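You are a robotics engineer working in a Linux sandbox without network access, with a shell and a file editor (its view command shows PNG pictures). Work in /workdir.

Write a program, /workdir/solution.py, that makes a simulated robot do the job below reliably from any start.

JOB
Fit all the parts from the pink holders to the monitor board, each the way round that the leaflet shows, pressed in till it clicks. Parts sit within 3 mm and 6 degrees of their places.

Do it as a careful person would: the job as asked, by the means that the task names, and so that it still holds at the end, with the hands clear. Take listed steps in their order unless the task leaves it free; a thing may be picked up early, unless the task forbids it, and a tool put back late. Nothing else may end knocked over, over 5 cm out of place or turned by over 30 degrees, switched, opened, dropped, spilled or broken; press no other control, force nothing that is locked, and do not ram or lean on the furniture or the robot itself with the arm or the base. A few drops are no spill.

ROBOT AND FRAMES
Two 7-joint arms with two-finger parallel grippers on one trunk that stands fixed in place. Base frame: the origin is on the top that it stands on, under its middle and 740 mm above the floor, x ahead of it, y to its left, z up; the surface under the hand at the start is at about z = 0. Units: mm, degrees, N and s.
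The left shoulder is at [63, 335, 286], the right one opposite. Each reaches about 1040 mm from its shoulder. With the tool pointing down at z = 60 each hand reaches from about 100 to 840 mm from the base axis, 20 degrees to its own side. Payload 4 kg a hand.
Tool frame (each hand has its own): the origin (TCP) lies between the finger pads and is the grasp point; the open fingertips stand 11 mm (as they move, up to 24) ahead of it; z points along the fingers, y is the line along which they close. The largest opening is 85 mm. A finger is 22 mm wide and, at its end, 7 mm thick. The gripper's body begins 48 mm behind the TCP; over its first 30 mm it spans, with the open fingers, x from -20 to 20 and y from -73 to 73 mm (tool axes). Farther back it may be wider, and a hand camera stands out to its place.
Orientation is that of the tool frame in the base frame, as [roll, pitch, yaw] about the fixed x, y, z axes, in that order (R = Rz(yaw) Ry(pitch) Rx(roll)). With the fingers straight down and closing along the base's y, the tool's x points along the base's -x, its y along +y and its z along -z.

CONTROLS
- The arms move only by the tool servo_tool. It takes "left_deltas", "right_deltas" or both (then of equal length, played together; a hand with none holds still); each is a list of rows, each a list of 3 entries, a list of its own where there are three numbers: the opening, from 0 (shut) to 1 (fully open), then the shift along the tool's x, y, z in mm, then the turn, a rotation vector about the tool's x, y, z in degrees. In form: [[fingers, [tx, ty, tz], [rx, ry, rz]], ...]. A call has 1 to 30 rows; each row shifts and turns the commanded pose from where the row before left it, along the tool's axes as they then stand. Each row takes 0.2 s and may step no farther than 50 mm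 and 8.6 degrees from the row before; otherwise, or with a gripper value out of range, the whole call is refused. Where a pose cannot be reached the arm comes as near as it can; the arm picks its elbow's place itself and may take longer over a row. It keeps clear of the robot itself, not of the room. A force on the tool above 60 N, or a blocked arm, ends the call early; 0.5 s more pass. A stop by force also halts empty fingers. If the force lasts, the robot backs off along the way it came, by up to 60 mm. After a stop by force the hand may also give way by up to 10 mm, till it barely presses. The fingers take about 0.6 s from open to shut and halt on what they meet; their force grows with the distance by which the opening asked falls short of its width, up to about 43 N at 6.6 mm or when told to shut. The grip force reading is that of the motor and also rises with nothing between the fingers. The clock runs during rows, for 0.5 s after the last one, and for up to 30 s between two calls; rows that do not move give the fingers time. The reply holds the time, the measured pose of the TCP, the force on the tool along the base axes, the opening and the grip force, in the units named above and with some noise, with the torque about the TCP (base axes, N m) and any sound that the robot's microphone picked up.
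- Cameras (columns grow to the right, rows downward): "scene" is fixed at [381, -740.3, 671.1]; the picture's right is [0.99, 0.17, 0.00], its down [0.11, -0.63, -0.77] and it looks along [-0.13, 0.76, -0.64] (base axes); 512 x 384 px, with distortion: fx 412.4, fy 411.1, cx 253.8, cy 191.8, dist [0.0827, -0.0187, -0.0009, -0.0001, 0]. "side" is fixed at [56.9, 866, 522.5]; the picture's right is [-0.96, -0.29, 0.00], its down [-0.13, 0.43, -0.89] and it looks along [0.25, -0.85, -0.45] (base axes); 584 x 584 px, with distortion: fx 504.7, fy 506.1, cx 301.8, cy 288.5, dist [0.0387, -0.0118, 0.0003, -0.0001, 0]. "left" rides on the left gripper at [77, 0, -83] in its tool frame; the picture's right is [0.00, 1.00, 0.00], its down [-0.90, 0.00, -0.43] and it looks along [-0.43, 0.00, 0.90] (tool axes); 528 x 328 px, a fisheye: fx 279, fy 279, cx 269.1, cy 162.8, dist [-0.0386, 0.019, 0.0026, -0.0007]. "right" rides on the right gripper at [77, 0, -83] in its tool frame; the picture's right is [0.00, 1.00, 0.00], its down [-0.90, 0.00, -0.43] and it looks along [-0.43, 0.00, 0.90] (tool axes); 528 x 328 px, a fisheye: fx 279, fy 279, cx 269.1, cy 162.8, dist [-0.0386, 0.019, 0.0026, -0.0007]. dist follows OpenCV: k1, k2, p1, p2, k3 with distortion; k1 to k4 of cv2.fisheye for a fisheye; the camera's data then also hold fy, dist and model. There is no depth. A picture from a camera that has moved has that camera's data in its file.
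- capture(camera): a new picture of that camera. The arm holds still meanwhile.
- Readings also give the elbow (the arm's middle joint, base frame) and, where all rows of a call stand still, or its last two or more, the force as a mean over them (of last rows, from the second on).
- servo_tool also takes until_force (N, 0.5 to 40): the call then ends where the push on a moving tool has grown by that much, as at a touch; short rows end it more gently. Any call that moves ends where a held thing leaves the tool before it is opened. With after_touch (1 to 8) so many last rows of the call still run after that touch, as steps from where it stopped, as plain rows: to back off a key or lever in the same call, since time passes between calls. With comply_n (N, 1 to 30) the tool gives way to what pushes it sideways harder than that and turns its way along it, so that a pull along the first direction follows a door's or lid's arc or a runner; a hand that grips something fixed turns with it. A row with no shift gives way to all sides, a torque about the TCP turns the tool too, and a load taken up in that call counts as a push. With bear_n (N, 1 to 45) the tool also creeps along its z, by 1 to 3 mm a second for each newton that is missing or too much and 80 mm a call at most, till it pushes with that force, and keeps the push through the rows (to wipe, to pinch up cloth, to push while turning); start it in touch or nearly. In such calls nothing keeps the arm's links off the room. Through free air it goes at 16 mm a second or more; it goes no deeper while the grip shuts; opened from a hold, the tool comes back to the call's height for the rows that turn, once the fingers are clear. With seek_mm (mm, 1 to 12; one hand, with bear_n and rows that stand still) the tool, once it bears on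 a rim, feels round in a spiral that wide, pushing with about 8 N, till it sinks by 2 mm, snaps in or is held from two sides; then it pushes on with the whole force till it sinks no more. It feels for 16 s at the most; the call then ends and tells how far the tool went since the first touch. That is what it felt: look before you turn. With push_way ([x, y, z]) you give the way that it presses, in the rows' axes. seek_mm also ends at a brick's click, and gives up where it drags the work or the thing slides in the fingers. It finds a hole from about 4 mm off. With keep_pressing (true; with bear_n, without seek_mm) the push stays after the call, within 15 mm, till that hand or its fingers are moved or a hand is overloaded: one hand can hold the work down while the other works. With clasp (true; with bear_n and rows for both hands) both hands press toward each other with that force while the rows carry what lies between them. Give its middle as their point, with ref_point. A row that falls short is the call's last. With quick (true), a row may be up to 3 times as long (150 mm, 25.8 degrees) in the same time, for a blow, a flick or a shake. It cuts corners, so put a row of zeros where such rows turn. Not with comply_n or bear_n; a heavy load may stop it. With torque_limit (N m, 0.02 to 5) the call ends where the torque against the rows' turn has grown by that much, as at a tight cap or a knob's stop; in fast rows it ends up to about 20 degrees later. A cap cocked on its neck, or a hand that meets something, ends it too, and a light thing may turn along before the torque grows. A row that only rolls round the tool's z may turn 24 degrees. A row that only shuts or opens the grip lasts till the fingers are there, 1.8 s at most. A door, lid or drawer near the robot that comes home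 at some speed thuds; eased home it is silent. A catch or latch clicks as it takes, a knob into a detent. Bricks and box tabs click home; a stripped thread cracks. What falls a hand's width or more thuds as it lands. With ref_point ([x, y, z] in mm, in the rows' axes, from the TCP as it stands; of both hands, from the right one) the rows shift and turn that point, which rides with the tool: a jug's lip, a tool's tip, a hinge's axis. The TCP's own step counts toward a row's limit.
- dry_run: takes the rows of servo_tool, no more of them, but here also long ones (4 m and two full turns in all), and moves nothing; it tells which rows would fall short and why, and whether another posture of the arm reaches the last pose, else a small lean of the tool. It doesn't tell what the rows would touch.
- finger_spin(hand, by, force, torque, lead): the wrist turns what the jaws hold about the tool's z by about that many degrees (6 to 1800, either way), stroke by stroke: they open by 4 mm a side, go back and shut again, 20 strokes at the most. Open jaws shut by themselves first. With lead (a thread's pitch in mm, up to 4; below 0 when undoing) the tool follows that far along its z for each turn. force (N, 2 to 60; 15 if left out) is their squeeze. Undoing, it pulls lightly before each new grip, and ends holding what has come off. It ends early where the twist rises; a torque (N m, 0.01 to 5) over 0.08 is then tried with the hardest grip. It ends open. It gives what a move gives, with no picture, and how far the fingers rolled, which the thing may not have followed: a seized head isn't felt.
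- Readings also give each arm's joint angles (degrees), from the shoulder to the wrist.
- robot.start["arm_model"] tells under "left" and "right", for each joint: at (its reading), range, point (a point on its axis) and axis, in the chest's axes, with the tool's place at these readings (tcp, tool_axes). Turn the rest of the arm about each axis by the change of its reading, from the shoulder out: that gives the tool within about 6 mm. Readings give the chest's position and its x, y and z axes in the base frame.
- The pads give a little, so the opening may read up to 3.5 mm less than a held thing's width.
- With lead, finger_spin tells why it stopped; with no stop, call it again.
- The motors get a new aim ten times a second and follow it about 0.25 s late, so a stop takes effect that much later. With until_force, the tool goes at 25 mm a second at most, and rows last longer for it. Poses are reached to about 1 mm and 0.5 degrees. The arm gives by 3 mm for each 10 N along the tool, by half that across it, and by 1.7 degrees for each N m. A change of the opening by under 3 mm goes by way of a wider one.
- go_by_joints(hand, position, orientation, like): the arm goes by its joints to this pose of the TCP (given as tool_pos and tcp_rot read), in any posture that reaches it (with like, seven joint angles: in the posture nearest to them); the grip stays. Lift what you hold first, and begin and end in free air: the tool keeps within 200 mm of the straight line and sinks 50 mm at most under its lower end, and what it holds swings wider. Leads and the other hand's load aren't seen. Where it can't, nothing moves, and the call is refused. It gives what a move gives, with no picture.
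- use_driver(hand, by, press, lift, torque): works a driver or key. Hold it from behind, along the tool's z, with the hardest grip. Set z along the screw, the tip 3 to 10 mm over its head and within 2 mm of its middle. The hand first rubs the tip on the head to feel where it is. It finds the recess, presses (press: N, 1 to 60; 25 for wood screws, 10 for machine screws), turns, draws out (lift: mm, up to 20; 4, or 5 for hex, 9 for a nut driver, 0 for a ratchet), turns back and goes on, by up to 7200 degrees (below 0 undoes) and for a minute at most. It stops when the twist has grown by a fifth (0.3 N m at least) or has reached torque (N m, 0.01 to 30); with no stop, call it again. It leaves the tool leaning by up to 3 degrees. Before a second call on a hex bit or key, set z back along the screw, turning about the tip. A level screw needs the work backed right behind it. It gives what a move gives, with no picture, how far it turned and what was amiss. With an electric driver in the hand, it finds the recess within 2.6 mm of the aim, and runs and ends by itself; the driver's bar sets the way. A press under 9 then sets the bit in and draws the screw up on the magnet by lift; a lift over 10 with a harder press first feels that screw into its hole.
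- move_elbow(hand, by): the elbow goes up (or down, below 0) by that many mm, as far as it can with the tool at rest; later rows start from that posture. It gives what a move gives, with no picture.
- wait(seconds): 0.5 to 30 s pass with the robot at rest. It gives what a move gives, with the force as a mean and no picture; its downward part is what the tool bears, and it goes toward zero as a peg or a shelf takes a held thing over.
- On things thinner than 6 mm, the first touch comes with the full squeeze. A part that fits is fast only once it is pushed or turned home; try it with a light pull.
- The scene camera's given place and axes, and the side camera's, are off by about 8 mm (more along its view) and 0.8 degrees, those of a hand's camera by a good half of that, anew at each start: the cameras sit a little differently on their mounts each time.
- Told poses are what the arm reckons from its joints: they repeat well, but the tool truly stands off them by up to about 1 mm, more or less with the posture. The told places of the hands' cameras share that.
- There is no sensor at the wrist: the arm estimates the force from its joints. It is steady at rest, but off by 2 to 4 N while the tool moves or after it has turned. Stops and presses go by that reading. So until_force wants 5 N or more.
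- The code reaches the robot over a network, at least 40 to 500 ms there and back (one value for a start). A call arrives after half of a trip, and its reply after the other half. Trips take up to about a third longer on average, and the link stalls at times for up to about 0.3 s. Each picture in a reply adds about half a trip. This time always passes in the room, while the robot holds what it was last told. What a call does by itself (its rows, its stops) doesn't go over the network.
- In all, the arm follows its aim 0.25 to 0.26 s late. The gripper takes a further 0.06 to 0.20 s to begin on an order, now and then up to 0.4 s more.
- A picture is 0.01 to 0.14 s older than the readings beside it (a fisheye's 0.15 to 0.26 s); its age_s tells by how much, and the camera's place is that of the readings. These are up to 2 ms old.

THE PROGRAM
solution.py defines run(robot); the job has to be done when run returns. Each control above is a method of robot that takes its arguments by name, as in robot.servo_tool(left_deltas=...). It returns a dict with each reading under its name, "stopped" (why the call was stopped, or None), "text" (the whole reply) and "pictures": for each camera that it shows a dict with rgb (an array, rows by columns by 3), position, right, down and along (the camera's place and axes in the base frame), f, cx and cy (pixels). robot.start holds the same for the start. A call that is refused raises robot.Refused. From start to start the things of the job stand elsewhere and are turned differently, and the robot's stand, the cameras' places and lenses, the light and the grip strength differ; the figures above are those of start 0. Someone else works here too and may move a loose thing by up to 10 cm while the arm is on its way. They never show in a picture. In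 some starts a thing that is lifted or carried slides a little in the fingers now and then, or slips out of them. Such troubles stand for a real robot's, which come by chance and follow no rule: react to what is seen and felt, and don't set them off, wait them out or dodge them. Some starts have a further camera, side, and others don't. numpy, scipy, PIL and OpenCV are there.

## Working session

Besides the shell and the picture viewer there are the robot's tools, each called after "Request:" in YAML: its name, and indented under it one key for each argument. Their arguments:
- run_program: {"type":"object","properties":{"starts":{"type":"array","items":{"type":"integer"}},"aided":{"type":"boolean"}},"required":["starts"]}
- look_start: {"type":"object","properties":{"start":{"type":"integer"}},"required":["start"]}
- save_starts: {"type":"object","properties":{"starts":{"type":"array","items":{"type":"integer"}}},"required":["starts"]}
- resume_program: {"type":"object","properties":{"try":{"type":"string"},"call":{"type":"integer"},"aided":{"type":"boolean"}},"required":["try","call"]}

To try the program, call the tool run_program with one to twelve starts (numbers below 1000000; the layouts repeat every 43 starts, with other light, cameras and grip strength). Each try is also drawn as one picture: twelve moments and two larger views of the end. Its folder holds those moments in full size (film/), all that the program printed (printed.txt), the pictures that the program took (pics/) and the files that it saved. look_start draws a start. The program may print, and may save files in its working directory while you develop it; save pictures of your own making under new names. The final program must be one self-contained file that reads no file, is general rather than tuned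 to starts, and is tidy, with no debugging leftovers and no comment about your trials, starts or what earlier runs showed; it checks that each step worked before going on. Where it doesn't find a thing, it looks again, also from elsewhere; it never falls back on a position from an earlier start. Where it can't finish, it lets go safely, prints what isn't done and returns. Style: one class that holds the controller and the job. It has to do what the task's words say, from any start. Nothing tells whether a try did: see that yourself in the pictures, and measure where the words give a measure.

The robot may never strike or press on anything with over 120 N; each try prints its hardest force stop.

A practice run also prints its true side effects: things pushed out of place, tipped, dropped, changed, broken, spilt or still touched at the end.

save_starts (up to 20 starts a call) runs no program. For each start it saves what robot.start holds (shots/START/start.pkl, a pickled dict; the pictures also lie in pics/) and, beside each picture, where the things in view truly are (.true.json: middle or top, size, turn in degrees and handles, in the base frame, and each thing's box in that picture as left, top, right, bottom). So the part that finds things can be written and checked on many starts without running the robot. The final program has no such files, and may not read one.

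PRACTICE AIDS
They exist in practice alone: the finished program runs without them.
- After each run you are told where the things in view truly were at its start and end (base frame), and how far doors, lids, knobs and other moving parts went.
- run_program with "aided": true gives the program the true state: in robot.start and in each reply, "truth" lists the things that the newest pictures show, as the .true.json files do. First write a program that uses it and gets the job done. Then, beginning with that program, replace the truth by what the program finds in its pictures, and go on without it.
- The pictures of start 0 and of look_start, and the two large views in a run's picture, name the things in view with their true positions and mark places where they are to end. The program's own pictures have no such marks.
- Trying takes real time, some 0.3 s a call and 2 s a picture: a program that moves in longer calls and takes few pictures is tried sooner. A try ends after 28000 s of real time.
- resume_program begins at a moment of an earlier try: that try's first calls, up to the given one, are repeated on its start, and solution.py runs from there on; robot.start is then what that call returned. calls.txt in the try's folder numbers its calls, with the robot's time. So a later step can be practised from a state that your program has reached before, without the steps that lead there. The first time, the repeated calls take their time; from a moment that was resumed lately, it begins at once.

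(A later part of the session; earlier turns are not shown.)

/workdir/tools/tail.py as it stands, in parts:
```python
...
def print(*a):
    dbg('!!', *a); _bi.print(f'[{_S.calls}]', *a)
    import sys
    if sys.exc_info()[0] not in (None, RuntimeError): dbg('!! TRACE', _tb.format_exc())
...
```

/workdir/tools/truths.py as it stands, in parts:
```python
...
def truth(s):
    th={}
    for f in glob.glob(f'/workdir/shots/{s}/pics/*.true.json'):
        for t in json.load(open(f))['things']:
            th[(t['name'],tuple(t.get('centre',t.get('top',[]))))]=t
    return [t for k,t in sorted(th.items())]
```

```bash
cd /workdir; cat src/b_geometry.py src/e_survey.py
```

```text
# ---------------------------------------------------------------- geometry

def pose(shift=(0, 0, 0), turn=(0, 0, 0)):
    matrix = np.eye(4)
    matrix[:3, :3] = Rotation.from_rotvec(turn, degrees=True).as_matrix()
    matrix[:3, 3] = shift
    return matrix


def yawed(angle, shift=(0, 0, 0)):
    return pose(shift, (0, 0, angle))


def apply(matrix, points):
    """Moves points by one pose or by a stack of poses."""
    moved = np.asarray(points) @ np.swapaxes(matrix[..., :3, :3], -1, -2)
    return moved + (matrix[..., None, :3, 3] if np.ndim(points) > 1 else matrix[..., :3, 3])


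def inverse(matrix):
    return np.linalg.inv(matrix)


def unit(vectors):
    return vectors / (np.linalg.norm(vectors, axis=-1, keepdims=True) + 1e-12)


def rotation_of(matrix):
    return Rotation.from_matrix(matrix[:3, :3]).as_rotvec(degrees=True)


def angle_between(first, second):
    return float(np.linalg.norm(rotation_of(inverse(first) @ second)))


def sphere(count):
    """Directions spread evenly over the sphere."""
    index = np.arange(count)
    z = 1 - (2 * index + 1) / count
    return np.c_[np.sqrt(1 - z * z) * np.cos(2.39996 * index), np.sqrt(1 - z * z) * np.sin(2.39996 * index), z]


def spaced(low, high, step, least=1):
    count = max(least, round((high - low) / step))
    return low + (np.arange(count) + 0.5) * (high - low) / count


def body(solids):
    materials, low, high, rounded = zip(*solids)
    low, high = np.array(low, float), np.array(high, float)
    size = high.max(0) - low.min(0)
    return SimpleNamespace(solids=solids, material=np.array([NAMES.index(name) for name in materials]), low=low,
                           high=high, rounded=rounded, centre=low.min(0) + size / 2, size=size,
                           area=np.sort(size)[1:].prod())


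@lru_cache(None)
def model(kind):
    return body(SHAPES[kind])


def cast(shape, origin, rays):
    """Distance along each ray to the shape (inf where it misses) and the face met: 3 * solid + axis."""
    rays = np.where(np.abs(rays) < 1e-7, 1e-7, rays).astype(np.float32)
    origin = np.broadcast_to(origin, rays.shape).astype(np.float32)
    best, face = np.full(len(rays), np.inf, np.float32), np.full(len(rays), -1)
    for index, (low, high, rounded) in enumerate(zip(shape.low, shape.high, shape.rounded)):
        first, second = (np.float32(low) - origin).T / rays.T, (np.float32(high) - origin).T / rays.T
        near, far = np.minimum(first, second), np.maximum(first, second)
        if rounded:
            offset = origin[:, :2] - np.float32(low + high)[:2] / 2
            flat = (rays[:, :2] ** 2).sum(1)
            middle = -(offset * rays[:, :2]).sum(1) / flat
            inside = ((high[0] - low[0]) / 2) ** 2 - ((offset + middle[:, None] * rays[:, :2]) ** 2).sum(1)
            half = np.where(inside > 0, np.sqrt(np.abs(inside) / flat), -1)
            near[:2], far[:2] = middle - half, middle + half
        entry, leave = near.max(0), far.min(0)
        hit = (entry < leave) & (leave > 0) & (entry < best)
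        best[hit], face[hit] = entry[hit], 3 * index + near[:, hit].argmax(0)
    return best, face


def shell(solids, step):
    """Points all over the faces and edges of some solids."""
    found = []
    for _, low, high, rounded in solids:
        size = np.subtract(high, low)
        grid = np.array(list(itertools.product(*[np.linspace(-1, 1, math.ceil(side / step) + 1) for side in size])))
        grid = grid[np.abs(grid).max(1) == 1]
        if rounded:
            grid[:, :2] = unit(grid[:, :2]) * np.abs(grid[:, :2]).max(1, keepdims=True)
        found.append(low + (grid + 1) * size / 2)
    return np.vstack(found)


def skin(shape, step):
    """Points on the outer surface of a shape, with their normals, areas and materials."""
    rows = []
    for low, high, rounded, material in zip(shape.low, shape.high, shape.rounded, shape.material):
        middle, size = (low + high) / 2, high - low
        for axis, end in itertools.product((2,) if rounded else range(3), (0, 1)):
            spans = [spaced(low[k], high[k], step, 1 + (size[k] > 2)) if k != axis else [(low, high)[end][k]]
                     for k in range(3)]
            points = list(itertools.product(*spans))
            area = size.prod() / size[axis] / len(points)
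            rows += [(*point, *np.eye(3)[axis] * (2 * end - 1), area, material) for point in points
                     if not rounded or math.dist(point[:2], middle[:2]) < size[0] / 2]
        if rounded:
            places = list(itertools.product(spaced(0, 2 * np.pi, 2 * step / size[0], 6), spaced(low[2], high[2], step)))
            for angle, z in places:
                normal = np.array([math.cos(angle), math.sin(angle), 0])
                rows.append((*(middle + normal * size[0] / 2)[:2], z, *normal,
                             np.pi * size[0] * size[2] / len(places), material))
    rows = np.array(rows, np.float32)
    outside = cast(shape, rows[:, :3] + 0.02 * rows[:, 3:6], rows[:, 3:6])[0] > 0.25
    rows = rows[outside & (rows[:, 6] > 0.05 * step ** 2)]
    return SimpleNamespace(points=rows[:, :3], normals=rows[:, 3:6], area=rows[:, 6], material=rows[:, 7].astype(int))


def outline(shape, eye, step):
    """Points on the edges of a shape seen from the eye, hidden ones included, with their directions."""
    rows = []
    for low, high, rounded in zip(shape.low, shape.high, shape.rounded):
        middle, size = (low + high) / 2, high - low
        if rounded:
            facing = math.atan2(*(eye - middle)[1::-1])
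            grazing = math.acos(min(1, size[0] / 2 / math.dist(eye[:2], middle[:2])))
            places = [(angle, z, False) for angle in spaced(0, 2 * np.pi, 2 * step / size[0], 6)
                      for z in (low[2], high[2])]
            places += [(facing + side, z, True) for side in (grazing, -grazing) for z in spaced(low[2], high[2], step)]
            for angle, z, upright in places:
                c, s = math.cos(angle), math.sin(angle)
                rows.append((middle[0] + c * size[0] / 2, middle[1] + s * size[0] / 2, z,
                             *((0, 0, 1) if upright else (-s, c, 0))))
            continue
        for axis in np.flatnonzero(size > 2.5):
            spans = [spaced(low[k] + 0.8, high[k] - 0.8, step) if k == axis else (low[k], high[k]) for k in range(3)]
            rows += [(*point, *np.eye(3)[axis]) for point in itertools.product(*spans)]
    rows = np.array(rows)
    return rows[:, :3], rows[:, 3:]


# ---------------------------------------------------------------- maps of the bench

MAP_CORNER, MAP_SIZE = np.array([-150, -750]), np.array([950, 1500])


def height_map(things):
    """The height of the highest thing over each square mm of the bench."""
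    heights = np.zeros(MAP_SIZE, np.float32)
    for shape, place in things:
        for solid in shape.solids:
            corners = apply(place, list(itertools.product(*zip(*solid[1:3]))))[:, :2] - MAP_CORNER
            low, high = (np.clip(end, 0, MAP_SIZE).astype(int) for end in (corners.min(0), corners.max(0) + 1))
            area = heights[low[0]:high[0], low[1]:high[1]]
            cells = np.indices(area.shape).reshape(2, -1).T + low + MAP_CORNER + 0.5
            above = apply(inverse(place), np.c_[cells, np.full(len(cells), 2500)])
            depth = cast(body([solid]), above, np.broadcast_to(-place[2, :3], above.shape))[0]
            np.maximum(area, 2500 - depth.reshape(area.shape), out=area)
    return heights


def widened(heights, margin):
    return cv2.dilate(heights, cv2.getStructuringElement(cv2.MORPH_ELLIPSE, (2 * margin + 1,) * 2))


def height_at(heights, points):
    cells = np.clip(points[..., :2] - MAP_CORNER, 0, MAP_SIZE - 1).astype(int)
    return heights[cells[..., 0], cells[..., 1]]


def clearance(heights, points):
    """How far a set of points, or each of several sets, keeps above a height map."""
    return (points[..., 2] - height_at(heights, points)).min(-1, initial=1e3)


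def bench_grid(step, height=0):
    """Points all over the bench; the height is a number or a map."""
    grid = np.dstack(np.meshgrid(np.arange(-20, 740, step), np.arange(-520, 600, step), indexing='ij')).astype(float)
    return np.dstack([grid, height_at(height, grid) if np.ndim(height) else np.full(grid.shape[:2], height)])


def sharpness(view, points):
    """How many pixels of a view fall on a square mm of the bench at these points."""
    offsets = view.pose[:3, 3] - points
    return view.focal.prod() * offsets[..., 2] / np.linalg.norm(offsets, axis=-1) ** 3


def mosaic(views, grid, materials, things):
    """For each material, the share of the views that show it at each point of the grid."""
    total, weight = np.zeros((len(NAMES), *grid.shape[:2]), np.float32), np.full(grid.shape[:2], 0.05)
    for view in views:
        near = np.abs(grid - view.pose[:3, 3]).max(2) < 1.1 * view.pose[2, 3] + 50
        area = np.ix_(near.any(1), near.any(0))
        if near.any():
            layers, seen = beliefs(view, grid[area], materials, things)
            detail = sharpness(view, grid[area]) * seen
            weight[area] += detail
            for index in {TABLE, *materials}:
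                total[index][area] += detail * np.maximum(layers[index], 0)
    return total / weight


def best_views(views, point, things, count=3):
    """The views that show a point in most detail."""
    def shows(view):
        offset, pixel = point - view.pose[:3, 3], project(view, point)
        return (offset @ view.pose[:3, 2] > 0 and (pixel > 12).all() and (pixel < np.array(view.rgb.shape[1::-1]) - 12).all()
                and first_met(view, unit(offset)[None], things)[0][0] > np.linalg.norm(offset) - 20)
    return sorted(filter(shows, views), key=lambda view: -sharpness(view, point))[:count]


# ---------------------------------------------------------------- finding things

def match_slab(layer, step, inside, ring):
    """The pose, facing the robot, at which a rectangle best covers a layer and a ring round it does not.

    Both are given as (x from, x to, y from, y to). Also gives the difference in cover, at best 1.
    """
    reach = int(math.hypot(max(np.abs(ring[:2])), max(np.abs(ring[2:]))) / step) + 1
    cells = np.dstack(np.meshgrid(*[np.arange(-reach, reach + 1) * step] * 2, indexing='ij'))
    best = -1, None
    for yaw in np.arange(-135, -44, 1.5):
        x, y = np.moveaxis(cells @ yawed(yaw)[:2, :2], 2, 0)
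        core, whole = (np.clip(np.minimum.reduce([x - a, b - x, y - c, d - y]) / step + 0.5, 0, 1)
                       for a, b, c, d in (inside, ring))
        kernel = core / core.sum() - (whole - core) / (whole - core).sum()
        scores = cv2.filter2D(layer, -1, kernel, borderType=cv2.BORDER_CONSTANT)
        if scores.max() > best[0]:
            best = scores.max(), yawed(yaw, bench_grid(step).reshape(-1, 3)[scores.argmax()])
    return best[1], best[0]


def find_board(views):
    """The board's pose to a few mm, or None."""
    layer = mosaic(views, bench_grid(2.5, 15), {BOARD}, [(model('stand'), np.eye(4))])[BOARD]
    place, cover = match_slab(layer, 2.5, (-118, 118, -78, 78), (-138, 138, -98, 98))
    return place if cover > 0.3 else None


def find_holders(views, things):
    """The holders as (shape, pose) things; each is told from the other by its sockets."""
    grid = bench_grid(2.5, 5)
    layer, found = mosaic(views, grid, {PINK}, things)[PINK], []
    for _ in range(2):
        place, cover = match_slab(layer, 2.5, (-76, 76, -128, 128), (-90, 90, -142, 142))
        if cover > 0.3:
            layer[(np.abs(apply(inverse(place), grid)[..., :2]) < (80, 132)).all(2)] = 0
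            near = best_views(views, place[:3, 3], things)
            fits = [(model(kind), *fit_edges(near, model(kind), place, LEVEL, (4, 3, 2, 1.5), things, 3))
                    for kind in ('wide holder', 'short holder')]
            found.append(max(fits, key=lambda fit: fit[2])[:2])
    return found


def find_bench(bare):
    """Which points of the grid are on the bench, from the layer of where it shows."""
    labels = ndimage.label(ndimage.binary_opening(bare > 0.4, iterations=2))[0]
    return ndimage.grey_closing(ndimage.binary_fill_holes(labels == np.bincount(labels[labels > 0]).argmax()), 24)


def find_leaflet(views, bare, board):
    """The pose of the leaflet's sheet, from the patch beyond the board where it hides the bench; or None."""
    local = apply(inverse(board), bench_grid(2.5))
    layer = np.maximum(0, 1 - 2 * bare) * (local[..., 1] > 85) * (np.abs(local[..., 0]) < 440)
    place, cover = match_slab(layer, 2.5, (-210, 210, 0, 25), (-235, 235, -25, 25))
    if cover < 0.3:
        return None
    return fit_edges(views, model('sheet'), place @ pose(turn=(LEAFLET_SLOPE, 0, 0)), LEVEL, (4, 3, 2), step=4)[0]


def calibrate(views, board):
    """Corrects the places of one hand camera's views so that all show the same board.

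    Gives the correction, the board's pose, and how many views showed the board.
    """
    corners, mount = np.array([(x, y, 20) for x in (-80, 80) for y in (-55, 55)]), np.eye(4)
    for reaches in ((9, 7, 5, 3, 2, 1.5), (6, 4, 2, 1.5)):
        sightings = []
        for view in views:
            place, share = fit_edges([view], model('board'), board, (10, 10, 10, 1, 1, 3), reaches, step=2.5)
            if share > 0.38:
                weight = 200 / math.dist(view.pose[:3, 3], board[:3, 3])
                sightings.append((view.pose, apply(inverse(view.pose) @ place, corners), weight))

        def errors(x):
            wanted = apply(board @ yawed(x[8], (x[6], x[7], 0)), corners)
            return np.concatenate([x * np.r_[[0.05] * 3, [0.5] * 3, [0.02] * 3]] + [
                weight * (apply(eye @ pose(x[:3], x[3:6]), seen) - wanted).ravel() for eye, seen, weight in sightings])

        x = least_squares(errors, np.zeros(9), loss='cauchy').x
        mount, board = mount @ pose(x[:3], x[3:6]), board @ yawed(x[8], (x[6], x[7], 0))
        for view in views:
            view.pose = view.pose @ pose(x[:3], x[3:6])
    return mount, board, len(sightings)


def fit_part(views, kind, near, ground, things):
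    """The part of this kind near a point, on the ground's height map or leaning on the things round it."""
    radius = np.linalg.norm(model(kind).size) / 2 + 3
    around = height_at(ground, near + radius * np.linspace(0, 1, 12)[:, None, None] * sphere(100))
    levels, counts = np.unique(around.round(1), return_counts=True)
    floors = list(levels[np.argsort(-counts)[:3]])
    floors += [level - PIN_LENGTH for level in floors if level in SOCKET_TOPS]
    crowded = any(math.dist(place[:2, 3], near[:2]) < radius + shape.size.max() / 2 < 100 for shape, place in things)
    return search_pose(views, kind, near, floors, things, crowded or len(levels) > 1)


def likeness(views, kind, grid, bench, things):
    """How much each point of the grid looks like the middle of a blob in this kind's colours."""
    shape, points = model(kind), surface(kind, 1.2)
    shares = np.bincount(points.material, points.area, len(NAMES)) / points.area.sum()
    layers, cells = mosaic(views, grid, set(shape.material), things) * bench, math.sqrt(shape.area) / 2.5
    score = np.zeros(grid.shape[:2])
    for index in set(shape.material):
        inner, outer = (cv2.GaussianBlur(layers[index], (0, 0), cells * width) for width in (0.3, 0.9))
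        score += np.minimum(2 * (inner - outer), shares[index])
    return cv2.GaussianBlur(score, (0, 0), 0.3 * cells)


def spot_part(views, kind, bench, ground, things, tries=5):
    """Looks all over the views for a part that is not yet among the things; None where there is none."""
    size, floor = model(kind).size, cv2.blur(widened(ground, 8), (15, 15))
    grids = np.array([bench_grid(2.5, floor + rise) for rise in np.arange(min(size) / 2 + 2, size[2], 18)])
    score, best = np.array([likeness(views, kind, grid, bench, things) for grid in grids]), None
    for _ in range(tries):
        near, peak = grids.reshape(-1, 3)[score.argmax()], score.max()
        score[np.linalg.norm(grids[..., :2] - near[:2], axis=-1) < 10 + size.max() / 2] = 0
        chosen = best_views(views, near, things)
        if peak > 0.1 and chosen and (best is None or best.quality < 0.8):
            part = fit_part(chosen, kind, near, ground, things)
            if part.quality > (best.quality if best else 0.5):
                best = part
    return best
```

```bash
cd /workdir; cat src/d_vision.py; cat tools/truths.py tools/runlog.py tools/dev.py tools/ov.sh tools/o.sh tools/fin.py; ls runs
```

```text
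# ---------------------------------------------------------------- pictures

def project(view, points):
    local = (points - view.pose[:3, 3]) @ view.pose[:3, :3]
    radius = np.hypot(local[..., 0], local[..., 1]) + 1e-9
    angle = np.arctan2(radius, local[..., 2])
    bent = angle * np.polyval([*view.dist[::-1], 1], angle * angle)
    return local[..., :2] * (bent / radius)[..., None] * view.focal + view.centre


def rays_of(view, pixels):
    offset = (pixels - view.centre) / view.focal
    bent = np.linalg.norm(offset, axis=-1, keepdims=True) + 1e-9
    angle = bent
    for _ in range(4):
        angle = bent / np.polyval([*view.dist[::-1], 1], angle * angle)
    return np.concatenate([offset / bent * np.sin(angle), np.cos(angle)], -1) @ view.pose[:3, :3].T


def sample(image, pixels, order=cv2.INTER_LINEAR):
    """The image's values at a 2D array of pixel positions; zero outside."""
    return cv2.remap(image, pixels.astype(np.float32), None, order)


def first_met(view, rays, things):
    """How far each ray goes till it meets the camera's own fingers or a (shape, pose) thing, and what material."""
    nearest, material = np.full(len(rays), np.inf), np.zeros(len(rays), int)
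    for shape, place in [view.fingers, *things]:
        eye, local = apply(inverse(place), view.pose[:3, 3]), rays @ place[:3, :3]
        passing = np.linalg.norm(np.cross(local, shape.centre - eye), axis=1)
        chosen = np.flatnonzero(passing < np.linalg.norm(shape.size) / 2)
        if len(chosen):
            distance, face = cast(shape, eye, local[chosen])
            nearer = distance < nearest[chosen]
            nearest[chosen[nearer]], material[chosen[nearer]] = distance[nearer], shape.material[face[nearer] // 3]
    return nearest, material


def colour_bins(rgb):
    """Sorts colours by brightness and by two colour differences, most finely near grey."""
    root = np.sqrt(np.clip(rgb, 0, 290) + 6)
    level = root.mean(-1)
    tint = np.clip(24 + 7.5 * np.arcsinh(np.diff(root) / level[..., None] / 0.15), 0, 47).astype(int)
    return (level.astype(int) * 48 + tint[..., 0]) * 48 + tint[..., 1]


@lru_cache(None)
def densities():
    """For each material, how likely each colour bin is under the room's light and shade."""
    random, count, rows = np.random.default_rng(0), 60000, []
    for colour, darkest, gloss in MATERIALS.values():
        lit = colour * random.uniform(darkest, 1.25, (count, 1)) * random.normal(1, 0.02 + gloss / 800, (count, 3))
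        bins = colour_bins(lit + random.exponential(1, (count, 1)) * gloss + random.normal(0, 2, (count, 3)))
        counts = np.bincount(bins, minlength=18 * 48 * 48).reshape(18, 48, 48)
        rows.append(ndimage.gaussian_filter(counts / count, 0.7).ravel())
    return np.array(rows, np.float32)


def belief(own, other):
    """From -1 (surely the other density's colour) to 1 (surely its own)."""
    return (own - other) / (own + other + 2e-5)


def table_colour(rgb):
    """The colour of the lit table in a picture, or None where too little of it shows."""
    pixels = rgb[::3, ::3].reshape(-1, 3).astype(float) + 1
    red, blue = pixels[:, 0] / pixels[:, 1], pixels[:, 2] / pixels[:, 1]
    pixels = pixels[(red > 0.62) & (red < 0.92) & (blue > 1.02) & (blue < 1.3) & (pixels[:, 1] > 55)]
    if len(pixels) < 500:
        return None
    return np.median(pixels / pixels[:, 1:2], 0) * np.percentile(pixels[:, 1], 70)


# ---------------------------------------------------------------- fitting a model's edges

LEVEL = 5, 5, 0.01, 0.01, 0.01, 10


def find_edges(view, shape, place, reach, things=(), step=1.5):
    """Looks across each visible edge of the placed shape, up to reach pixels, for the edge in the picture.

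    Gives the edges' points, their offsets in pixels, the offsets' change per mm of shift, and their strengths.
    """
    eye = view.pose[:3, 3]
    local_eye = apply(inverse(place), eye)
    points, along = outline(shape, local_eye, step)
    points, along = apply(place, points), along @ place[:3, :3].T
    pixels = project(view, points)
    tangent = project(view, points + 0.1 * along) - pixels
    across = unit(tangent[:, ::-1] * [1, -1])
    distance = np.linalg.norm(points - eye, axis=1)
    rays = rays_of(view, pixels[:, None] + np.array([-2.2, -0.4, 0.4, 2.2])[:, None] * across[:, None]).reshape(-1, 3)
    face = cast(shape, local_eye, rays @ place[:3, :3])[1].reshape(-1, 4)
    material = np.where(face < 0, -1, shape.material[face // 3])
    keep = cast(shape, local_eye, unit(points - eye) @ place[:3, :3])[0] > distance - 0.08
    crease = (face[:, 1] % 3 != face[:, 2] % 3) & (face[:, 0] == face[:, 1]) & (face[:, 2] == face[:, 3])
    keep &= (material[:, 1] != material[:, 2]) | crease
    keep &= first_met(view, rays, things)[0].reshape(-1, 4).min(1) > distance - 2
    keep &= np.linalg.norm(tangent, axis=1) * distance > 0.03 * view.focal[0]
    keep &= (pixels > 6).all(1) & (pixels < np.array(view.rgb.shape[1::-1]) - 7).all(1)
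    points, pixels, across, material = points[keep], pixels[keep], across[keep], material[keep]
    if not len(points):
        return points, np.zeros(0), points, np.zeros(0)
    steps = np.arange(-reach - 0.75, reach + 0.76, 0.25)
    profile = sample(view.smooth, pixels[:, None] + steps[:, None] * across[:, None], cv2.INTER_CUBIC)
    change = profile[:, 4:] - profile[:, :-4]
    strength = np.linalg.norm(change, axis=2)
    colours = np.sqrt([colour for colour, _, _ in MATERIALS.values()])
    expected = unit(colours[material[:, 2]] - colours[material[:, 1]])
    known = (material[:, 1:3] >= 0).all(1) & (material[:, 1] != material[:, 2])
    known &= (material[:, 1:3] != SILVER).all(1)
    strength *= np.where(known[:, None], np.clip((unit(change) * expected[:, None]).sum(2) + 0.5, 0.1, 1), 1)
    steps, rows = steps[2:-2], np.arange(len(points))
    peaks = (strength[:, 1:-1] >= strength[:, :-2]) & (strength[:, 1:-1] >= strength[:, 2:])
    best = 1 + (strength[:, 1:-1] * peaks * (1 - 0.5 * (steps[1:-1] / reach) ** 2)).argmax(1)
    before, peak, after = (strength[rows, best + k] for k in (-1, 0, 1))
    offset = steps[best] + 0.125 * np.clip((before - after) / (before - 2 * peak + after - 1e-9), -1, 1)
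    slope = np.stack([((project(view, points + 0.1 * axis) - pixels) * across).sum(1) * 10 for axis in np.eye(3)], 1)
    return points, offset, slope, np.clip(peak * peaks[rows, best - 1] / 0.7 - 0.2, 0, 1)


def robust_solve(matrix, wanted, weight, scale, spread, so_far):
    """Least squares that shrugs off rows beyond the scale; so_far + result is held near zero by the spread."""
    result, prior = np.zeros(len(spread)), 1 / np.asarray(spread, float) ** 2
    for _ in range(8):
        weighted = matrix.T * weight / (1 + ((matrix @ result - wanted) / scale) ** 2)
        result = np.linalg.solve(weighted @ matrix + np.diag(prior), weighted @ wanted - prior * so_far)
    return result


def fit_edges(views, shape, place, spread, reaches=(2.5, 2, 1.5), things=(), step=1.5, axes=np.eye(3)):
    """Refines a pose, and tells what share of the model's edges then lies on edges of the pictures.

    The spread says how far the pose may shift along and turn about the axes. With several views each may
    be a little out of place, as the arm's true pose depends on its posture.
    """
    frame = np.kron(np.eye(2), axes)
    spread = np.r_[spread, np.full(3 * len(views), 0.25 if len(views) > 1 else 1e-3)]
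    total, share = np.zeros(len(spread)), 0.0
    for reach in reaches:
        pivot, rows, wanted, weight = apply(place, shape.centre), [], [], []
        for index, view in enumerate(views):
            own = slice(6 + 3 * index, 9 + 3 * index)
            points, offset, slope, strength = find_edges(view, shape, pose(total[own]) @ place, reach, things, step)
            rows.append(np.c_[np.c_[slope, np.radians(np.cross(points - pivot, slope))] @ frame,
                              np.zeros((len(points), 3 * len(views)))])
            rows[-1][:, own] = slope
            wanted.append(offset)
            weight.append(strength)
        rows, wanted, weight = np.vstack(rows), np.concatenate(wanted), np.concatenate(weight)
        change = robust_solve(rows, wanted, weight, reach / 3, spread, total)
        total += change
        place = pose(pivot + axes @ change[:3], axes @ change[3:6]) @ pose(-pivot) @ place
        share = (weight * np.exp(-((rows @ change - wanted) / 0.7) ** 2)).sum() / (len(weight) + 10)
    return place, share


# ---------------------------------------------------------------- searching for a part's pose

@lru_cache(None)
def surface(kind, step):
    """A part's surface points, and from which of 300 directions no other bit of the part hides each."""
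    shape = model(kind)
    result = skin(shape, step * math.sqrt(shape.area) / 20)
    result.directions = sphere(300).astype(np.float32)
    rays = result.directions[:, None] + np.zeros_like(result.normals)
    rays += result.normals * np.maximum(0, 0.1 - (rays * result.normals).sum(2, keepdims=True))
    origins = (result.points + 0.05 * result.normals + np.zeros_like(rays)).reshape(-1, 3)
    result.shown = np.isinf(cast(shape, origins, rays.reshape(-1, 3))[0]).reshape(300, -1) * result.area
    return result


def beliefs(view, points, materials, things):
    """For a grid of points, the belief that each material shows there and not what is known to lie behind.

    The table's layer stands for the holders too. Also tells which of the points the view can see.
    """
    offsets, pixels = points - view.pose[:3, 3], project(view, points)
    nearest, behind = (found.reshape(points.shape[:2]) for found in first_met(view, unit(offsets).reshape(-1, 3), things))
    seen = sample(np.ones(view.rgb.shape[:2], np.float32), pixels) > 0.99
    seen &= ndimage.minimum_filter(nearest, 3) > np.linalg.norm(offsets, axis=2) - 3
    bins, density = colour_bins(sample(view.rgb, pixels, cv2.INTER_CUBIC)), densities()
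    bare = background = density[list({TABLE, PINK} - materials)].max(0)[bins]
    for shift in ((0, 0), (0, 2), (0, -2), (2, 0), (-2, 0)):
        background = np.maximum(background, density[np.roll(behind, shift, (0, 1)), bins])
    layers = np.zeros((len(NAMES), *bins.shape), np.float32)
    layers[TABLE] = seen & (belief(bare, density[WHITE][bins]) > 0.6)
    for index in materials:
        others = density[list(materials - {index})].sum(0)
        layers[index] = seen * belief(density[index][bins], np.maximum(background, 0.3 * others[bins]))
    return layers, seen


def make_patch(view, kind, place, things):
    """The beliefs in a part's materials over a square cut from a view, looking straight at a place."""
    shape, eye = model(kind), view.pose[:3, 3]
    along, scale = unit(place - eye), math.dist(place, eye) / view.focal[0]
    right = unit(np.cross(view.pose[:3, 1], along))
    axes = np.array([right, np.cross(along, right), along])
    half = int((np.linalg.norm(shape.size) / 2 + 16) / scale)
    grid = np.dstack(np.meshgrid(*[np.arange(-half, half + 1)] * 2))
    layers, seen = beliefs(view, place + scale * grid @ axes[:2], set(shape.material), things)
    lens = np.array([[view.focal[0], 0, half], [0, view.focal[0], half], [0, 0, 1]])
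    return SimpleNamespace(eye=eye, lens=lens @ np.c_[axes, -axes @ eye], layers=layers - np.float32(0.15) * seen)


def colour_scores(patches, kind, places, step):
    """For each pose, over how much of the part its colours agree with the patches, less where they don't."""
    shape, points = model(kind), surface(kind, step)
    corners = np.c_[points.points, np.ones(len(points.points))].T.astype(np.float32)
    shiny = points.material == SILVER
    score = np.zeros(len(places))
    for patch in patches:
        size = patch.layers.shape[1]
        toward = unit(np.einsum('ni,nij->nj', patch.eye - apply(places, shape.centre), places[:, :3, :3]))
        toward = toward.astype(np.float32)
        weight = np.maximum(0, toward @ points.normals.T) * points.shown[(toward @ points.directions.T).argmax(1)]
        weight[:, shiny] *= np.clip(2 * places[:, 2, :3] @ points.normals[shiny].T, 0.1, 1)
        u, v, depth = np.swapaxes((patch.lens @ places).astype(np.float32), 0, 1) @ corners
        v = np.clip(v / depth, 0, size - 1) + (points.material * size).astype(np.float32)
        score += (weight * cv2.remap(patch.layers.reshape(-1, size), u / depth, v, cv2.INTER_LINEAR)).sum(1)
    return score / len(patches) / shape.area


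def climb(score, places, pivot, spread, rounds, axes=np.eye(3), count=30):
    """Improves each pose by random trials that narrow round the best of them."""
    random = np.random.default_rng(0)
    for width in np.geomspace(1, 0.2, rounds):
        twists = random.normal(size=(len(places) * count, 6)) * spread * width @ np.kron(np.eye(2), axes).T
        twists[::count] = 0
        trials = np.repeat(places, count, 0)
        centres = apply(trials, pivot)
        trials[:, :3, :3] = Rotation.from_rotvec(twists[:, 3:], degrees=True).as_matrix() @ trials[:, :3, :3]
        trials[:, :3, 3] = centres + twists[:, :3] - trials[:, :3, :3] @ pivot
        scores = score(trials).reshape(-1, count)
        places = trials[np.arange(len(places)) * count + scores.argmax(1)]
    return places, scores.max(1)


def distinct(kind, places, scores, count):
    """The best few poses that look clearly different."""
    places, chosen = places[np.argsort(-scores)], []
    while len(places) and len(chosen) < count:
        chosen.append(places[0])
        agreeing = (places[:, :3, :3] * places[0, :3, :3]).sum(1)
        along = 1 if kind in ROUND else np.abs(agreeing[:, 0]) if kind in EITHER_WAY else agreeing[:, 0]
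        places = places[np.minimum(agreeing[:, 2], along) < 0.92]
    return np.array(chosen)


def turns_with(ups):
    """Orientations that point each of these directions of a part up, at every 15 degrees about the vertical."""
    angles = [(spin, -math.atan2(math.hypot(x, y), z), -math.atan2(y, x)) for x, y, z in ups for spin in np.arange(24) * np.pi / 12]
    turns = np.tile(np.eye(4), (len(angles), 1, 1))
    turns[:, :3, :3] = Rotation.from_euler('ZYZ', angles).as_matrix()
    return turns


@lru_cache(None)
def hull(kind):
    points = shell(SHAPES[kind], 6)
    return points[ConvexHull(points).vertices]


@lru_cache(None)
def resting_turns(kind):
    """The orientations in which a part can rest on a flat surface."""
    planes, centre, ups = ConvexHull(hull(kind)).equations, model(kind).centre, [np.array([0, 0, 1])]
    for normal, offset in zip(planes[:, :3], planes[:, 3]):
        foot = centre - (normal @ centre + offset) * normal
        if (planes @ [*foot, 1]).max() < 0.3 and (ups @ -normal).max() < 0.99:
            ups.append(-normal)
    return turns_with(ups)


def lowest(kind, places):
    return (places[..., 2, :3] @ hull(kind).T).min(-1) + places[..., 2, 3]


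def search_pose(views, kind, near, floors, things, leaning):
    """The part that best explains the views near a place, whichever way up; a good fit has a quality near 1.

    It rests at one of the heights given as floors or, where leaning is allowed, anyhow between them.
    """
    shape = model(kind)
    patches = [make_patch(view, kind, near, things) for view in views]

    def scorer(step, slack):
        def score(trials):
            low = lowest(kind, trials)
            astray = np.maximum(0, np.maximum(min(floors) - low, low - max(floors)) - slack)
            return colour_scores(patches, kind, trials, step) - 0.03 * astray
        return score

    coarse, fine = scorer(3.2, 4), scorer(1.2, 1)
    places = resting_turns(kind).copy()
    places[:, :2, 3] = near[:2] - places[:, :2, :3] @ shape.centre
    places[:, 2, 3] = -lowest(kind, places)
    shifts = np.array([pose(shift) for shift in itertools.product(*[np.linspace(-9, 9, 5)] * 2, floors)])
    scores = np.array([coarse(shift @ places) for shift in shifts])
    places = distinct(kind, shifts[scores.argmax(0)] @ places, scores.max(0), 30)
    places, scores = climb(coarse, places, shape.centre, (2, 2, 0, 0, 0, 7), 4)
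    places, scores = climb(fine, distinct(kind, places, scores, 10), shape.centre, (1, 1, 0, 0, 0, 4), 4)
    finalists = [(place, LEVEL, 0.06) for place in distinct(kind, places, scores, 5)]
    if leaning:
        centre, places = apply(places[scores.argmax()], shape.centre), turns_with(sphere(110))
        places[:, :3, 3] = centre - places[:, :3, :3] @ shape.centre
        places = np.vstack([distinct(kind, places, coarse(places), 30), [place for place, _, _ in finalists]])
        places, scores = climb(coarse, places, shape.centre, (2, 2, 2, 7, 7, 7), 6)
        places, scores = climb(fine, distinct(kind, places, scores, 6), shape.centre, (0.8, 0.8, 0.8, 4, 4, 4), 8)
        places = [*distinct(kind, places, scores, 4), finalists[0][0]]
        finalists += [(place, (5, 5, 5, 15, 15, 15), 0) for place in places]
    results = []
    for place, spread, bonus in finalists:
        place, share = fit_edges(views, shape, place, spread, things=things)
        results.append(SimpleNamespace(kind=kind, place=place, quality=fine(place[None])[0] + share + bonus, edges=share))
    return max(results, key=lambda part: part.quality)


def track(views, kind, place, spread, things, axes=np.eye(3)):
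    """The part that best explains the views close to a pose where it is expected."""
    shape = model(kind)
    patches = [make_patch(view, kind, apply(place, shape.centre), things) for view in views]
    found = climb(lambda trials: colour_scores(patches, kind, trials, 1.2), np.array([place] * 3), shape.centre, spread, 7, axes)
    results = []
    for start, bonus in ((place, 0.08), (found[0][found[1].argmax()], 0)):
        fitted, share = fit_edges(views, shape, start, spread, (3, 2, 1.5), things, axes=axes)
        quality = colour_scores(patches, kind, fitted[None], 1.2)[0] + share + bonus
        results.append(SimpleNamespace(kind=kind, place=fitted, quality=quality, edges=share))
    return max(results, key=lambda part: part.quality)


def pin_spin(views, place):
    """How far a buzzer at about this pose is turned about its axis, by the bright tips of its pins."""
    angles, steps = np.radians(np.arange(180)), np.arange(-64, 65) / 4
    pins = 6.4 * np.c_[np.cos(angles), np.sin(angles)]
    shifts = np.array(list(itertools.product(np.arange(-20, 21) / 4, repeat=2)))[:, None]
    plane, support = np.dstack([*np.meshgrid(steps, steps), np.full((len(steps),) * 2, 0.5)]), 0
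    ring = cv2.circle(np.zeros((19, 19), np.uint8), (9, 9), 9, 1)
    for view in views:
        grey = cv2.GaussianBlur(sample(view.smooth.mean(2), project(view, apply(place, plane)), cv2.INTER_CUBIC), (0, 0), 1.5)
        spots = np.maximum(0.01, grey - ndimage.percentile_filter(grey, 75, footprint=ring))
        first, second = (np.sqrt(np.abs(sample(spots, 4 * (shifts + side * pins - steps[0])))) for side in (1, -1))
        support = support + (first * second * np.exp(-(shifts ** 2).sum(2) / 60)).max(0)
    return float(ndimage.gaussian_filter1d(support, 2, mode='wrap').argmax())
import json,glob,collections
def truth(s):
    th={}
    for f in glob.glob(f'/workdir/shots/{s}/pics/*.true.json'):
        for t in json.load(open(f))['things']:
            th[(t['name'],tuple(t.get('centre',t.get('top',[]))))]=t
    return [t for k,t in sorted(th.items())]
import sys; sys.path.insert(0,'/workdir/tools')
from dev import *
def load(run):
    L,E=pickle.load(open(f'/workdir/runs/{run}/log.pkl','rb'))
    off=E[0][0] if len(L)-1!=E[-1][0] else 0
    off=E[-1][0]-(len(L)-1)
    return SimpleNamespace(L=L,E=E,off=off,at=lambda c:L[c-off])
def state(R,c):
    return SimpleNamespace(**[e for e in R.E if e[0]<=c][-1][1])
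def view_at(R,c):
    n,k,r=R.at(c); assert n=='capture',n
    h=k['camera']; l=R.at(c-1)[2]; S=SimpleNamespace(**R.E[-1][1])
    m=S.mounts[h]; v=mkview(r['pictures'][h],l,np.r_[m[:3,3],np.radians(rotation_of(m))],h,S.table_colours[h]); v.tool=toolpose(l,h); v.truth=r.get('truth') or []
    return v
def things(S):
    return [(model('stand'), np.eye(4)), (model('bench'), S.board), (model('leaflet'), S.leaflet),(model('board'), S.board), *S.holders]
def crop(view,X,half,size=300,text='',gain=1.):
    eye=view.pose[:3,3]; z=unit(X-eye); x=unit(np.cross(view.pose[:3,1],z)); y=np.cross(z,x); g=(np.arange(size)+.5)/size*2*half-half
    im=np.clip(sample(view.rgb,project(view,X+g[None,:,None]*x+g[:,None,None]*y),cv2.INTER_CUBIC)*gain,0,255).astype(np.uint8)
    cv2.putText(im,text,(3,13),0,.42,(255,255,0),1); return im
def allthings(S,without=None):
    f=S.fitted if isinstance(S.fitted,dict) else dict(enumerate(b for a,b in S.fitted))
    return things(S)+[(model(STEPS[i][0]),S.board@s) for i,s in f.items()]+[(model(p.kind),p.place) for p in S.loose if p is not without]
def readings(R,c):
    while not isinstance(R.at(c)[2],dict) or 'left_tool_pos' not in R.at(c)[2]: c-=1
    return R.at(c)[2]
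import sys,glob,pickle,time; sys.path.insert(0,'/workdir/tools')
exec(''.join(open(f).read() for f in sorted(glob.glob('/workdir/src/[a-f]_*.py'))))
np.set_printoptions(precision=2,suppress=True,linewidth=170)
CALS=pickle.load(open('/workdir/tools/cals.pkl','rb'))
KIND={'cell sensing card':'card','display module':'display','purple controller module':'controller','silver knob':'knob','round black buzzer':'buzzer','red clock module':'clock','blue relay':'relay','red blade fuse':'red fuse','yellow blade fuse':'yellow fuse','orange terminal plug':'orange plug','green terminal plug':'green plug'}
def toolpose(l,h):
    T=np.eye(4); T[:3,:3]=Rotation.from_euler('xyz',l[h+'_tcp_rot'],degrees=True).as_matrix(); T[:3,3]=l[h+'_tool_pos']; return T
def mkview(pic,l,cal,h=None,tc=None):
    T=np.eye(4); u,_,vt=np.linalg.svd(np.array([pic['right'],pic['down'],pic['along']]).T); T[:3,:3]=u@vt; T[:3,3]=pic['position']
    if h is None: h=min(SIDES,key=lambda h:np.linalg.norm(apply(toolpose(l,h),CAMERA)-T[:3,3]))
    t=table_colour(pic['rgb'])
    if t is None: t=tc
    gain=np.float32(np.array(MATERIALS['table'][0])/t); rgb=np.minimum(pic['rgb']*gain,255*gain.min())
    return SimpleNamespace(pose=T@pose(cal[:3],np.degrees(cal[3:])),rgb=rgb,smooth=np.sqrt(cv2.GaussianBlur(rgb,(0,0),0.5)+8),focal=np.array([pic['f'],pic['fy']]),centre=np.array([pic['cx'],pic['cy']]),dist=pic['dist'],fingers=(body(finger_solids(l[h+'_opening'])),toolpose(l,h)),table=t,hand=h)
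def overlay(view,shape,place,size=320,half=None,text='',things=(),gain=1.0):
    eye=view.pose[:3,3]; X=apply(place,shape.centre); half=half or np.linalg.norm(shape.size)/2+4
    z=unit(X-eye); x=unit(np.cross(view.pose[:3,1],z)); y=np.cross(z,x); g=(np.arange(size)+.5)/size*2*half-half
    P=X+g[None,:,None]*x+g[:,None,None]*y
    im=np.clip(sample(view.rgb,project(view,P),cv2.INTER_CUBIC)*gain,0,255).astype(np.uint8)
    le=apply(inverse(place),eye); pts,_=outline(shape,le,half/22); W=apply(place,pts); d=np.linalg.norm(W-eye,axis=1); r=unit(W-eye)
    ok=(cast(shape,le,r@place[:3,:3])[0]>d-.08)&(first_met(view,r,things)[0]>d-2)
    Q=eye+r*(np.linalg.norm(X-eye)/(r@z))[:,None]-X
    for q in Q[ok]:
        u,v=int((q@x+half)/2/half*size),int((q@y+half)/2/half*size)
        if 0<=u<size-1 and 0<=v<size-1: im[v:v+2,u:u+2]=(255,0,255)
    cv2.putText(im,text,(3,13),0,.42,(255,255,0),1)
    return im
def sheet(ims,cols,f='/workdir/view/m.png'):
    ims=list(ims)
    while len(ims)%cols: ims.append(ims[0]*0)
    cv2.imwrite(f,np.vstack([np.hstack(ims[i:i+cols]) for i in range(0,len(ims),cols)])[:,:,::-1])
def cases(runs):
    for r in runs:
        s=int(r.split('start')[1]); L=pickle.load(open(f'/workdir/runs/{r}/log.pkl','rb'))
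        E=[e for e in L if e[0].startswith('close')]
        for i in range(0,len(E),3):
            t=E[i][2]['target']
            if t['name'] not in KIND: continue
            h='left' if t['centre'][1]>30 else 'right'
            now=[u for e in E[i:i+3] for u in e[2]['truth'] if u['name']==t['name'] and np.linalg.norm(np.array(u['centre'])-t['centre'])<20]
            if not now: continue
            yield s,KIND[t['name']],now[0],[mkview(e[1],e[2],CALS[s,h],h) for e in E[i:i+3]],fixtures(L[-1][2])
def describe(kind,T):
    return apply(T,model(kind).centre),math.degrees(math.atan2(T[1,0],T[0,0])),math.degrees(math.acos(np.clip(T[2,2],-1,1)))

def fixtures(T):
    out={}
    B=[t for t in T if t['name']=='monitor main board'][0]
    for t in T:
        k={'monitor main board':'board','pink parts holder':'wide holder' if t['centre'][1]>B['centre'][1] else 'short holder'}.get(t['name'])
        if k and k not in out: out[k]=yawed(t['yaw'],np.array(t['centre'])*[1,1,0])
    return [(model(k),p) for k,p in out.items()]
def floors_at(things,c,r):
    g=np.dstack(np.meshgrid(*[np.arange(-r,r+1,2.)]*2)).reshape(-1,2); g=g[np.hypot(*g.T)<=r]+c[:2]
    H=np.zeros(len(g))
    for sh,p in things:
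        H=np.maximum(H,100-cast(sh,apply(inverse(p),np.c_[g,np.full(len(g),100)]),np.tile(-p[2,:3],(len(g),1)))[0])
    return sorted(set(H.round(1)))
#!/bin/bash
# ov.sh RUN : overview, one line per attempt
grep -E "=====|!!|press |choose|^\[[0-9]*\] real|pin_spin" /workdir/runs/$1/out.txt | sed -e 's/  */ /g' -e 's/choose_grip direct //' -e 's/ tip \[.*//' -e 's/ real \([0-9]*\) s$/ \1s/' -e 's/ [0-9]*\.[0-9]s$//' -e 's/ open [0-9.]*//' | awk '/=====/{printf "\n%s", $0; next} {sub(/^\[[0-9]*\]/,""); printf " |%s", $0} END{print ""}' | sed -e 's/===== //' -e 's/True/T/g' -e 's/False/F/g' | cut -c1-${2:-230}
#!/bin/bash
# o.sh RUN FROM TO : condensed log between calls
awk -v a=$2 -v b=$3 '{n=substr($1,2)+0; if (n>=a && n<=b) print}' /workdir/runs/$1/out.txt | grep -v "${4:- go_by}" | sed -e 's/  */ /g' -e "s/row [0-9]* ([a-z]* hand): //" -e 's/the force on the tool changed.*/TOUCH/' | cut -c1-200
"""fin.py RUN...: last true state of every part against its seat (board frame)"""
from runlog import *
ZC={'card':36,'display':27.2,'controller':26.6,'clock':26,'buzzer':28.5,'knob':34,'relay':34,'red fuse':27.5,'yellow fuse':27.5,'orange plug':28.7,'green plug':28.7}
for run in sys.argv[1:]:
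    R=load(run); S=SimpleNamespace(**R.E[-1][1]); best={}; B=None
    for c in range(R.off+1,R.off+len(R.L)):
        n,k,r=R.at(c)
        if n!='capture': continue
        for t in r.get('truth') or []:
            if t['name']=='monitor main board': B=yawed(t['yaw'],(*t['centre'][:2],0))
        for t in r.get('truth') or []:
            if t['name'] in KIND and B is not None:
                p=apply(inverse(B),np.array(t['centre'],float))
                for i,(kind,seat) in enumerate(STEPS):
                    if kind==KIND[t['name']] and math.dist(p[:2],seat[:2])<10: best[i]=(p[0]-seat[0],p[1]-seat[1],p[2]-ZC[kind],t['tilt'],0 if kind=='knob' else (t['yaw']-math.degrees(math.atan2(B[1,0],B[0,0]))+90*(2-(kind in EITHER_WAY)))%(180*(2-(kind in EITHER_WAY)))-90*(2-(kind in EITHER_WAY)))
    print(run,len(best),'| '+' | '.join(f"{STEPS[i][0]} {np.round(b,1).tolist()}" for i,b in sorted(best.items()) if max(abs(b[0]),abs(b[1]))>1.7 or abs(b[2])>1.2 or b[3]>2 or abs(b[4])>2.5))
002_start1
005_start8
006_start11
007_start11
008_start11
008_start30
009_start11
009_start13
010_start11
011_start11
012_start14
012_start8
013_start30
014_start22
014_start26
014_start29
014_start5
015_start30
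016_start30
017_start0
017_start30
018_start30
019_start30
020_start0
020_start11
021_start11
022_start22
022_start26
022_start29
022_start5
```

```bash
cd /workdir; cat > x/tl.py <<'E'
from truths import truth
for t in truth(22): print({k:v for k,v in t.items() if k not in('box',)})
E
tools/py x/tl.py | cut -c1-330; cat tools/ed.py
```

```text
{'name': 'blue relay', 'centre': [332.0, 435.0, 17.0], 'size': [23.0, 16.0, 33.0], 'yaw': -165.0, 'tilt': 0, 'foot_top_z': [0.0, 33.0]}
{'name': 'blue relay', 'centre': [622.0, -190.0, 17.0], 'size': [23.0, 16.0, 33.0], 'yaw': -55.0, 'tilt': 0, 'foot_top_z': [0.0, 33.0]}
{'name': 'cell sensing card', 'centre': [336.0, 316.0, 26.0], 'size': [34.0, 8.0, 37.0], 'yaw': -92.0, 'tilt': 0, 'foot_top_z': [7.0, 44.0]}
{'name': 'cell sensing card', 'centre': [383.0, -217.0, 26.0], 'size': [34.0, 8.0, 37.0], 'yaw': -90.0, 'tilt': 0, 'foot_top_z': [7.0, 44.0]}
{'name': 'cell sensing card', 'centre': [445.0, -217.0, 26.0], 'size': [34.0, 8.0, 37.0], 'yaw': 90.0, 'tilt': 0, 'foot_top_z': [7.0, 44.0]}
{'name': 'display module', 'centre': [452.0, 402.0, 10.0], 'size': [80.0, 36.0, 19.0], 'yaw': 180.0, 'tilt': 0, 'foot_top_z': [0.0, 19.0]}
{'name': 'green terminal plug', 'centre': [311.0, -83.0, 6.0], 'size': [23.0, 12.0, 23.0], 'yaw': -176.0, 'tilt': 90, 'foot_top_z': [0.0, 13.0]}
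{'name': 'monitor main board', 'centre': [355.0, 55.0, 19.0], 'size': [244.0, 164.0, 37.0], 'yaw': -90.0, 'tilt': 0, 'foot_top_z': [0.0, 37.0]}
{'name': 'orange terminal plug', 'centre': [473.0, 121.0, 12.0], 'size': [13.0, 12.0, 23.0], 'yaw': -156.0, 'tilt': 0, 'foot_top_z': [0.0, 23.0]}
{'name': 'pink parts holder', 'centre': [355.0, -177.0, 8.0], 'size': [152.0, 256.0, 15.0], 'yaw': -90.0, 'tilt': 0, 'foot_top_z': [0.0, 15.0]}
{'name': 'purple controller module', 'centre': [206.0, 402.0, 9.0], 'size': [52.0, 28.0, 18.0], 'yaw': 82.0, 'tilt': 0, 'foot_top_z': [0.0, 18.0]}
{'name': 'red blade fuse', 'centre': [157.0, 338.0, 2.0], 'size': [19.0, 5.0, 19.0], 'yaw': -6.0, 'tilt': 88, 'foot_top_z': [-1.0, 5.0]}
{'name': 'red clock module', 'centre': [206.0, 39.0, 8.0], 'size': [34.0, 38.0, 17.0], 'yaw': 26.0, 'tilt': 29, 'foot_top_z': [-8.0, 25.0]}
{'name': 'round black buzzer', 'centre': [480.0, 256.0, 16.0], 'size': [23.0, 23.0, 21.0], 'yaw': -68.0, 'tilt': 0, 'foot_top_z': [5.0, 26.0]}
{'name': 'silver knob', 'centre': [371.0, -93.0, 11.0], 'size': [20.0, 20.0, 17.0], 'yaw': 169.0, 'tilt': 20, 'foot_top_z': [-1.0, 23.0]}
{'name': 'yellow blade fuse', 'centre': [467.0, -288.0, 2.0], 'size': [19.0, 5.0, 19.0], 'yaw': -61.0, 'tilt': 88, 'foot_top_z': [-1.0, 5.0]}
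class Ed:
    def __init__(s,name): s.p='/workdir/'+name; s.s=open(s.p).read()
    def rep(s,a,b):
        assert s.s.count(a)==1,(a,s.s.count(a)); s.s=s.s.replace(a,b); return s
    def func(s,name,text):
        import re
        m=re.search(r'^( *)def '+name+r'\(.*?(?=^\1(?:def |# -----|@)|^(?:def |class |# -----|@|[A-Z_]+ = )|\Z)',s.s,re.S|re.M); assert m,name
        old=m.group(0); tail=old[len(old.rstrip('\n')):]
        s.s=s.s[:m.start()]+text.strip('\n')+tail+s.s[m.end():]; return s
    def save(s): open(s.p,'w').write(s.s)
```

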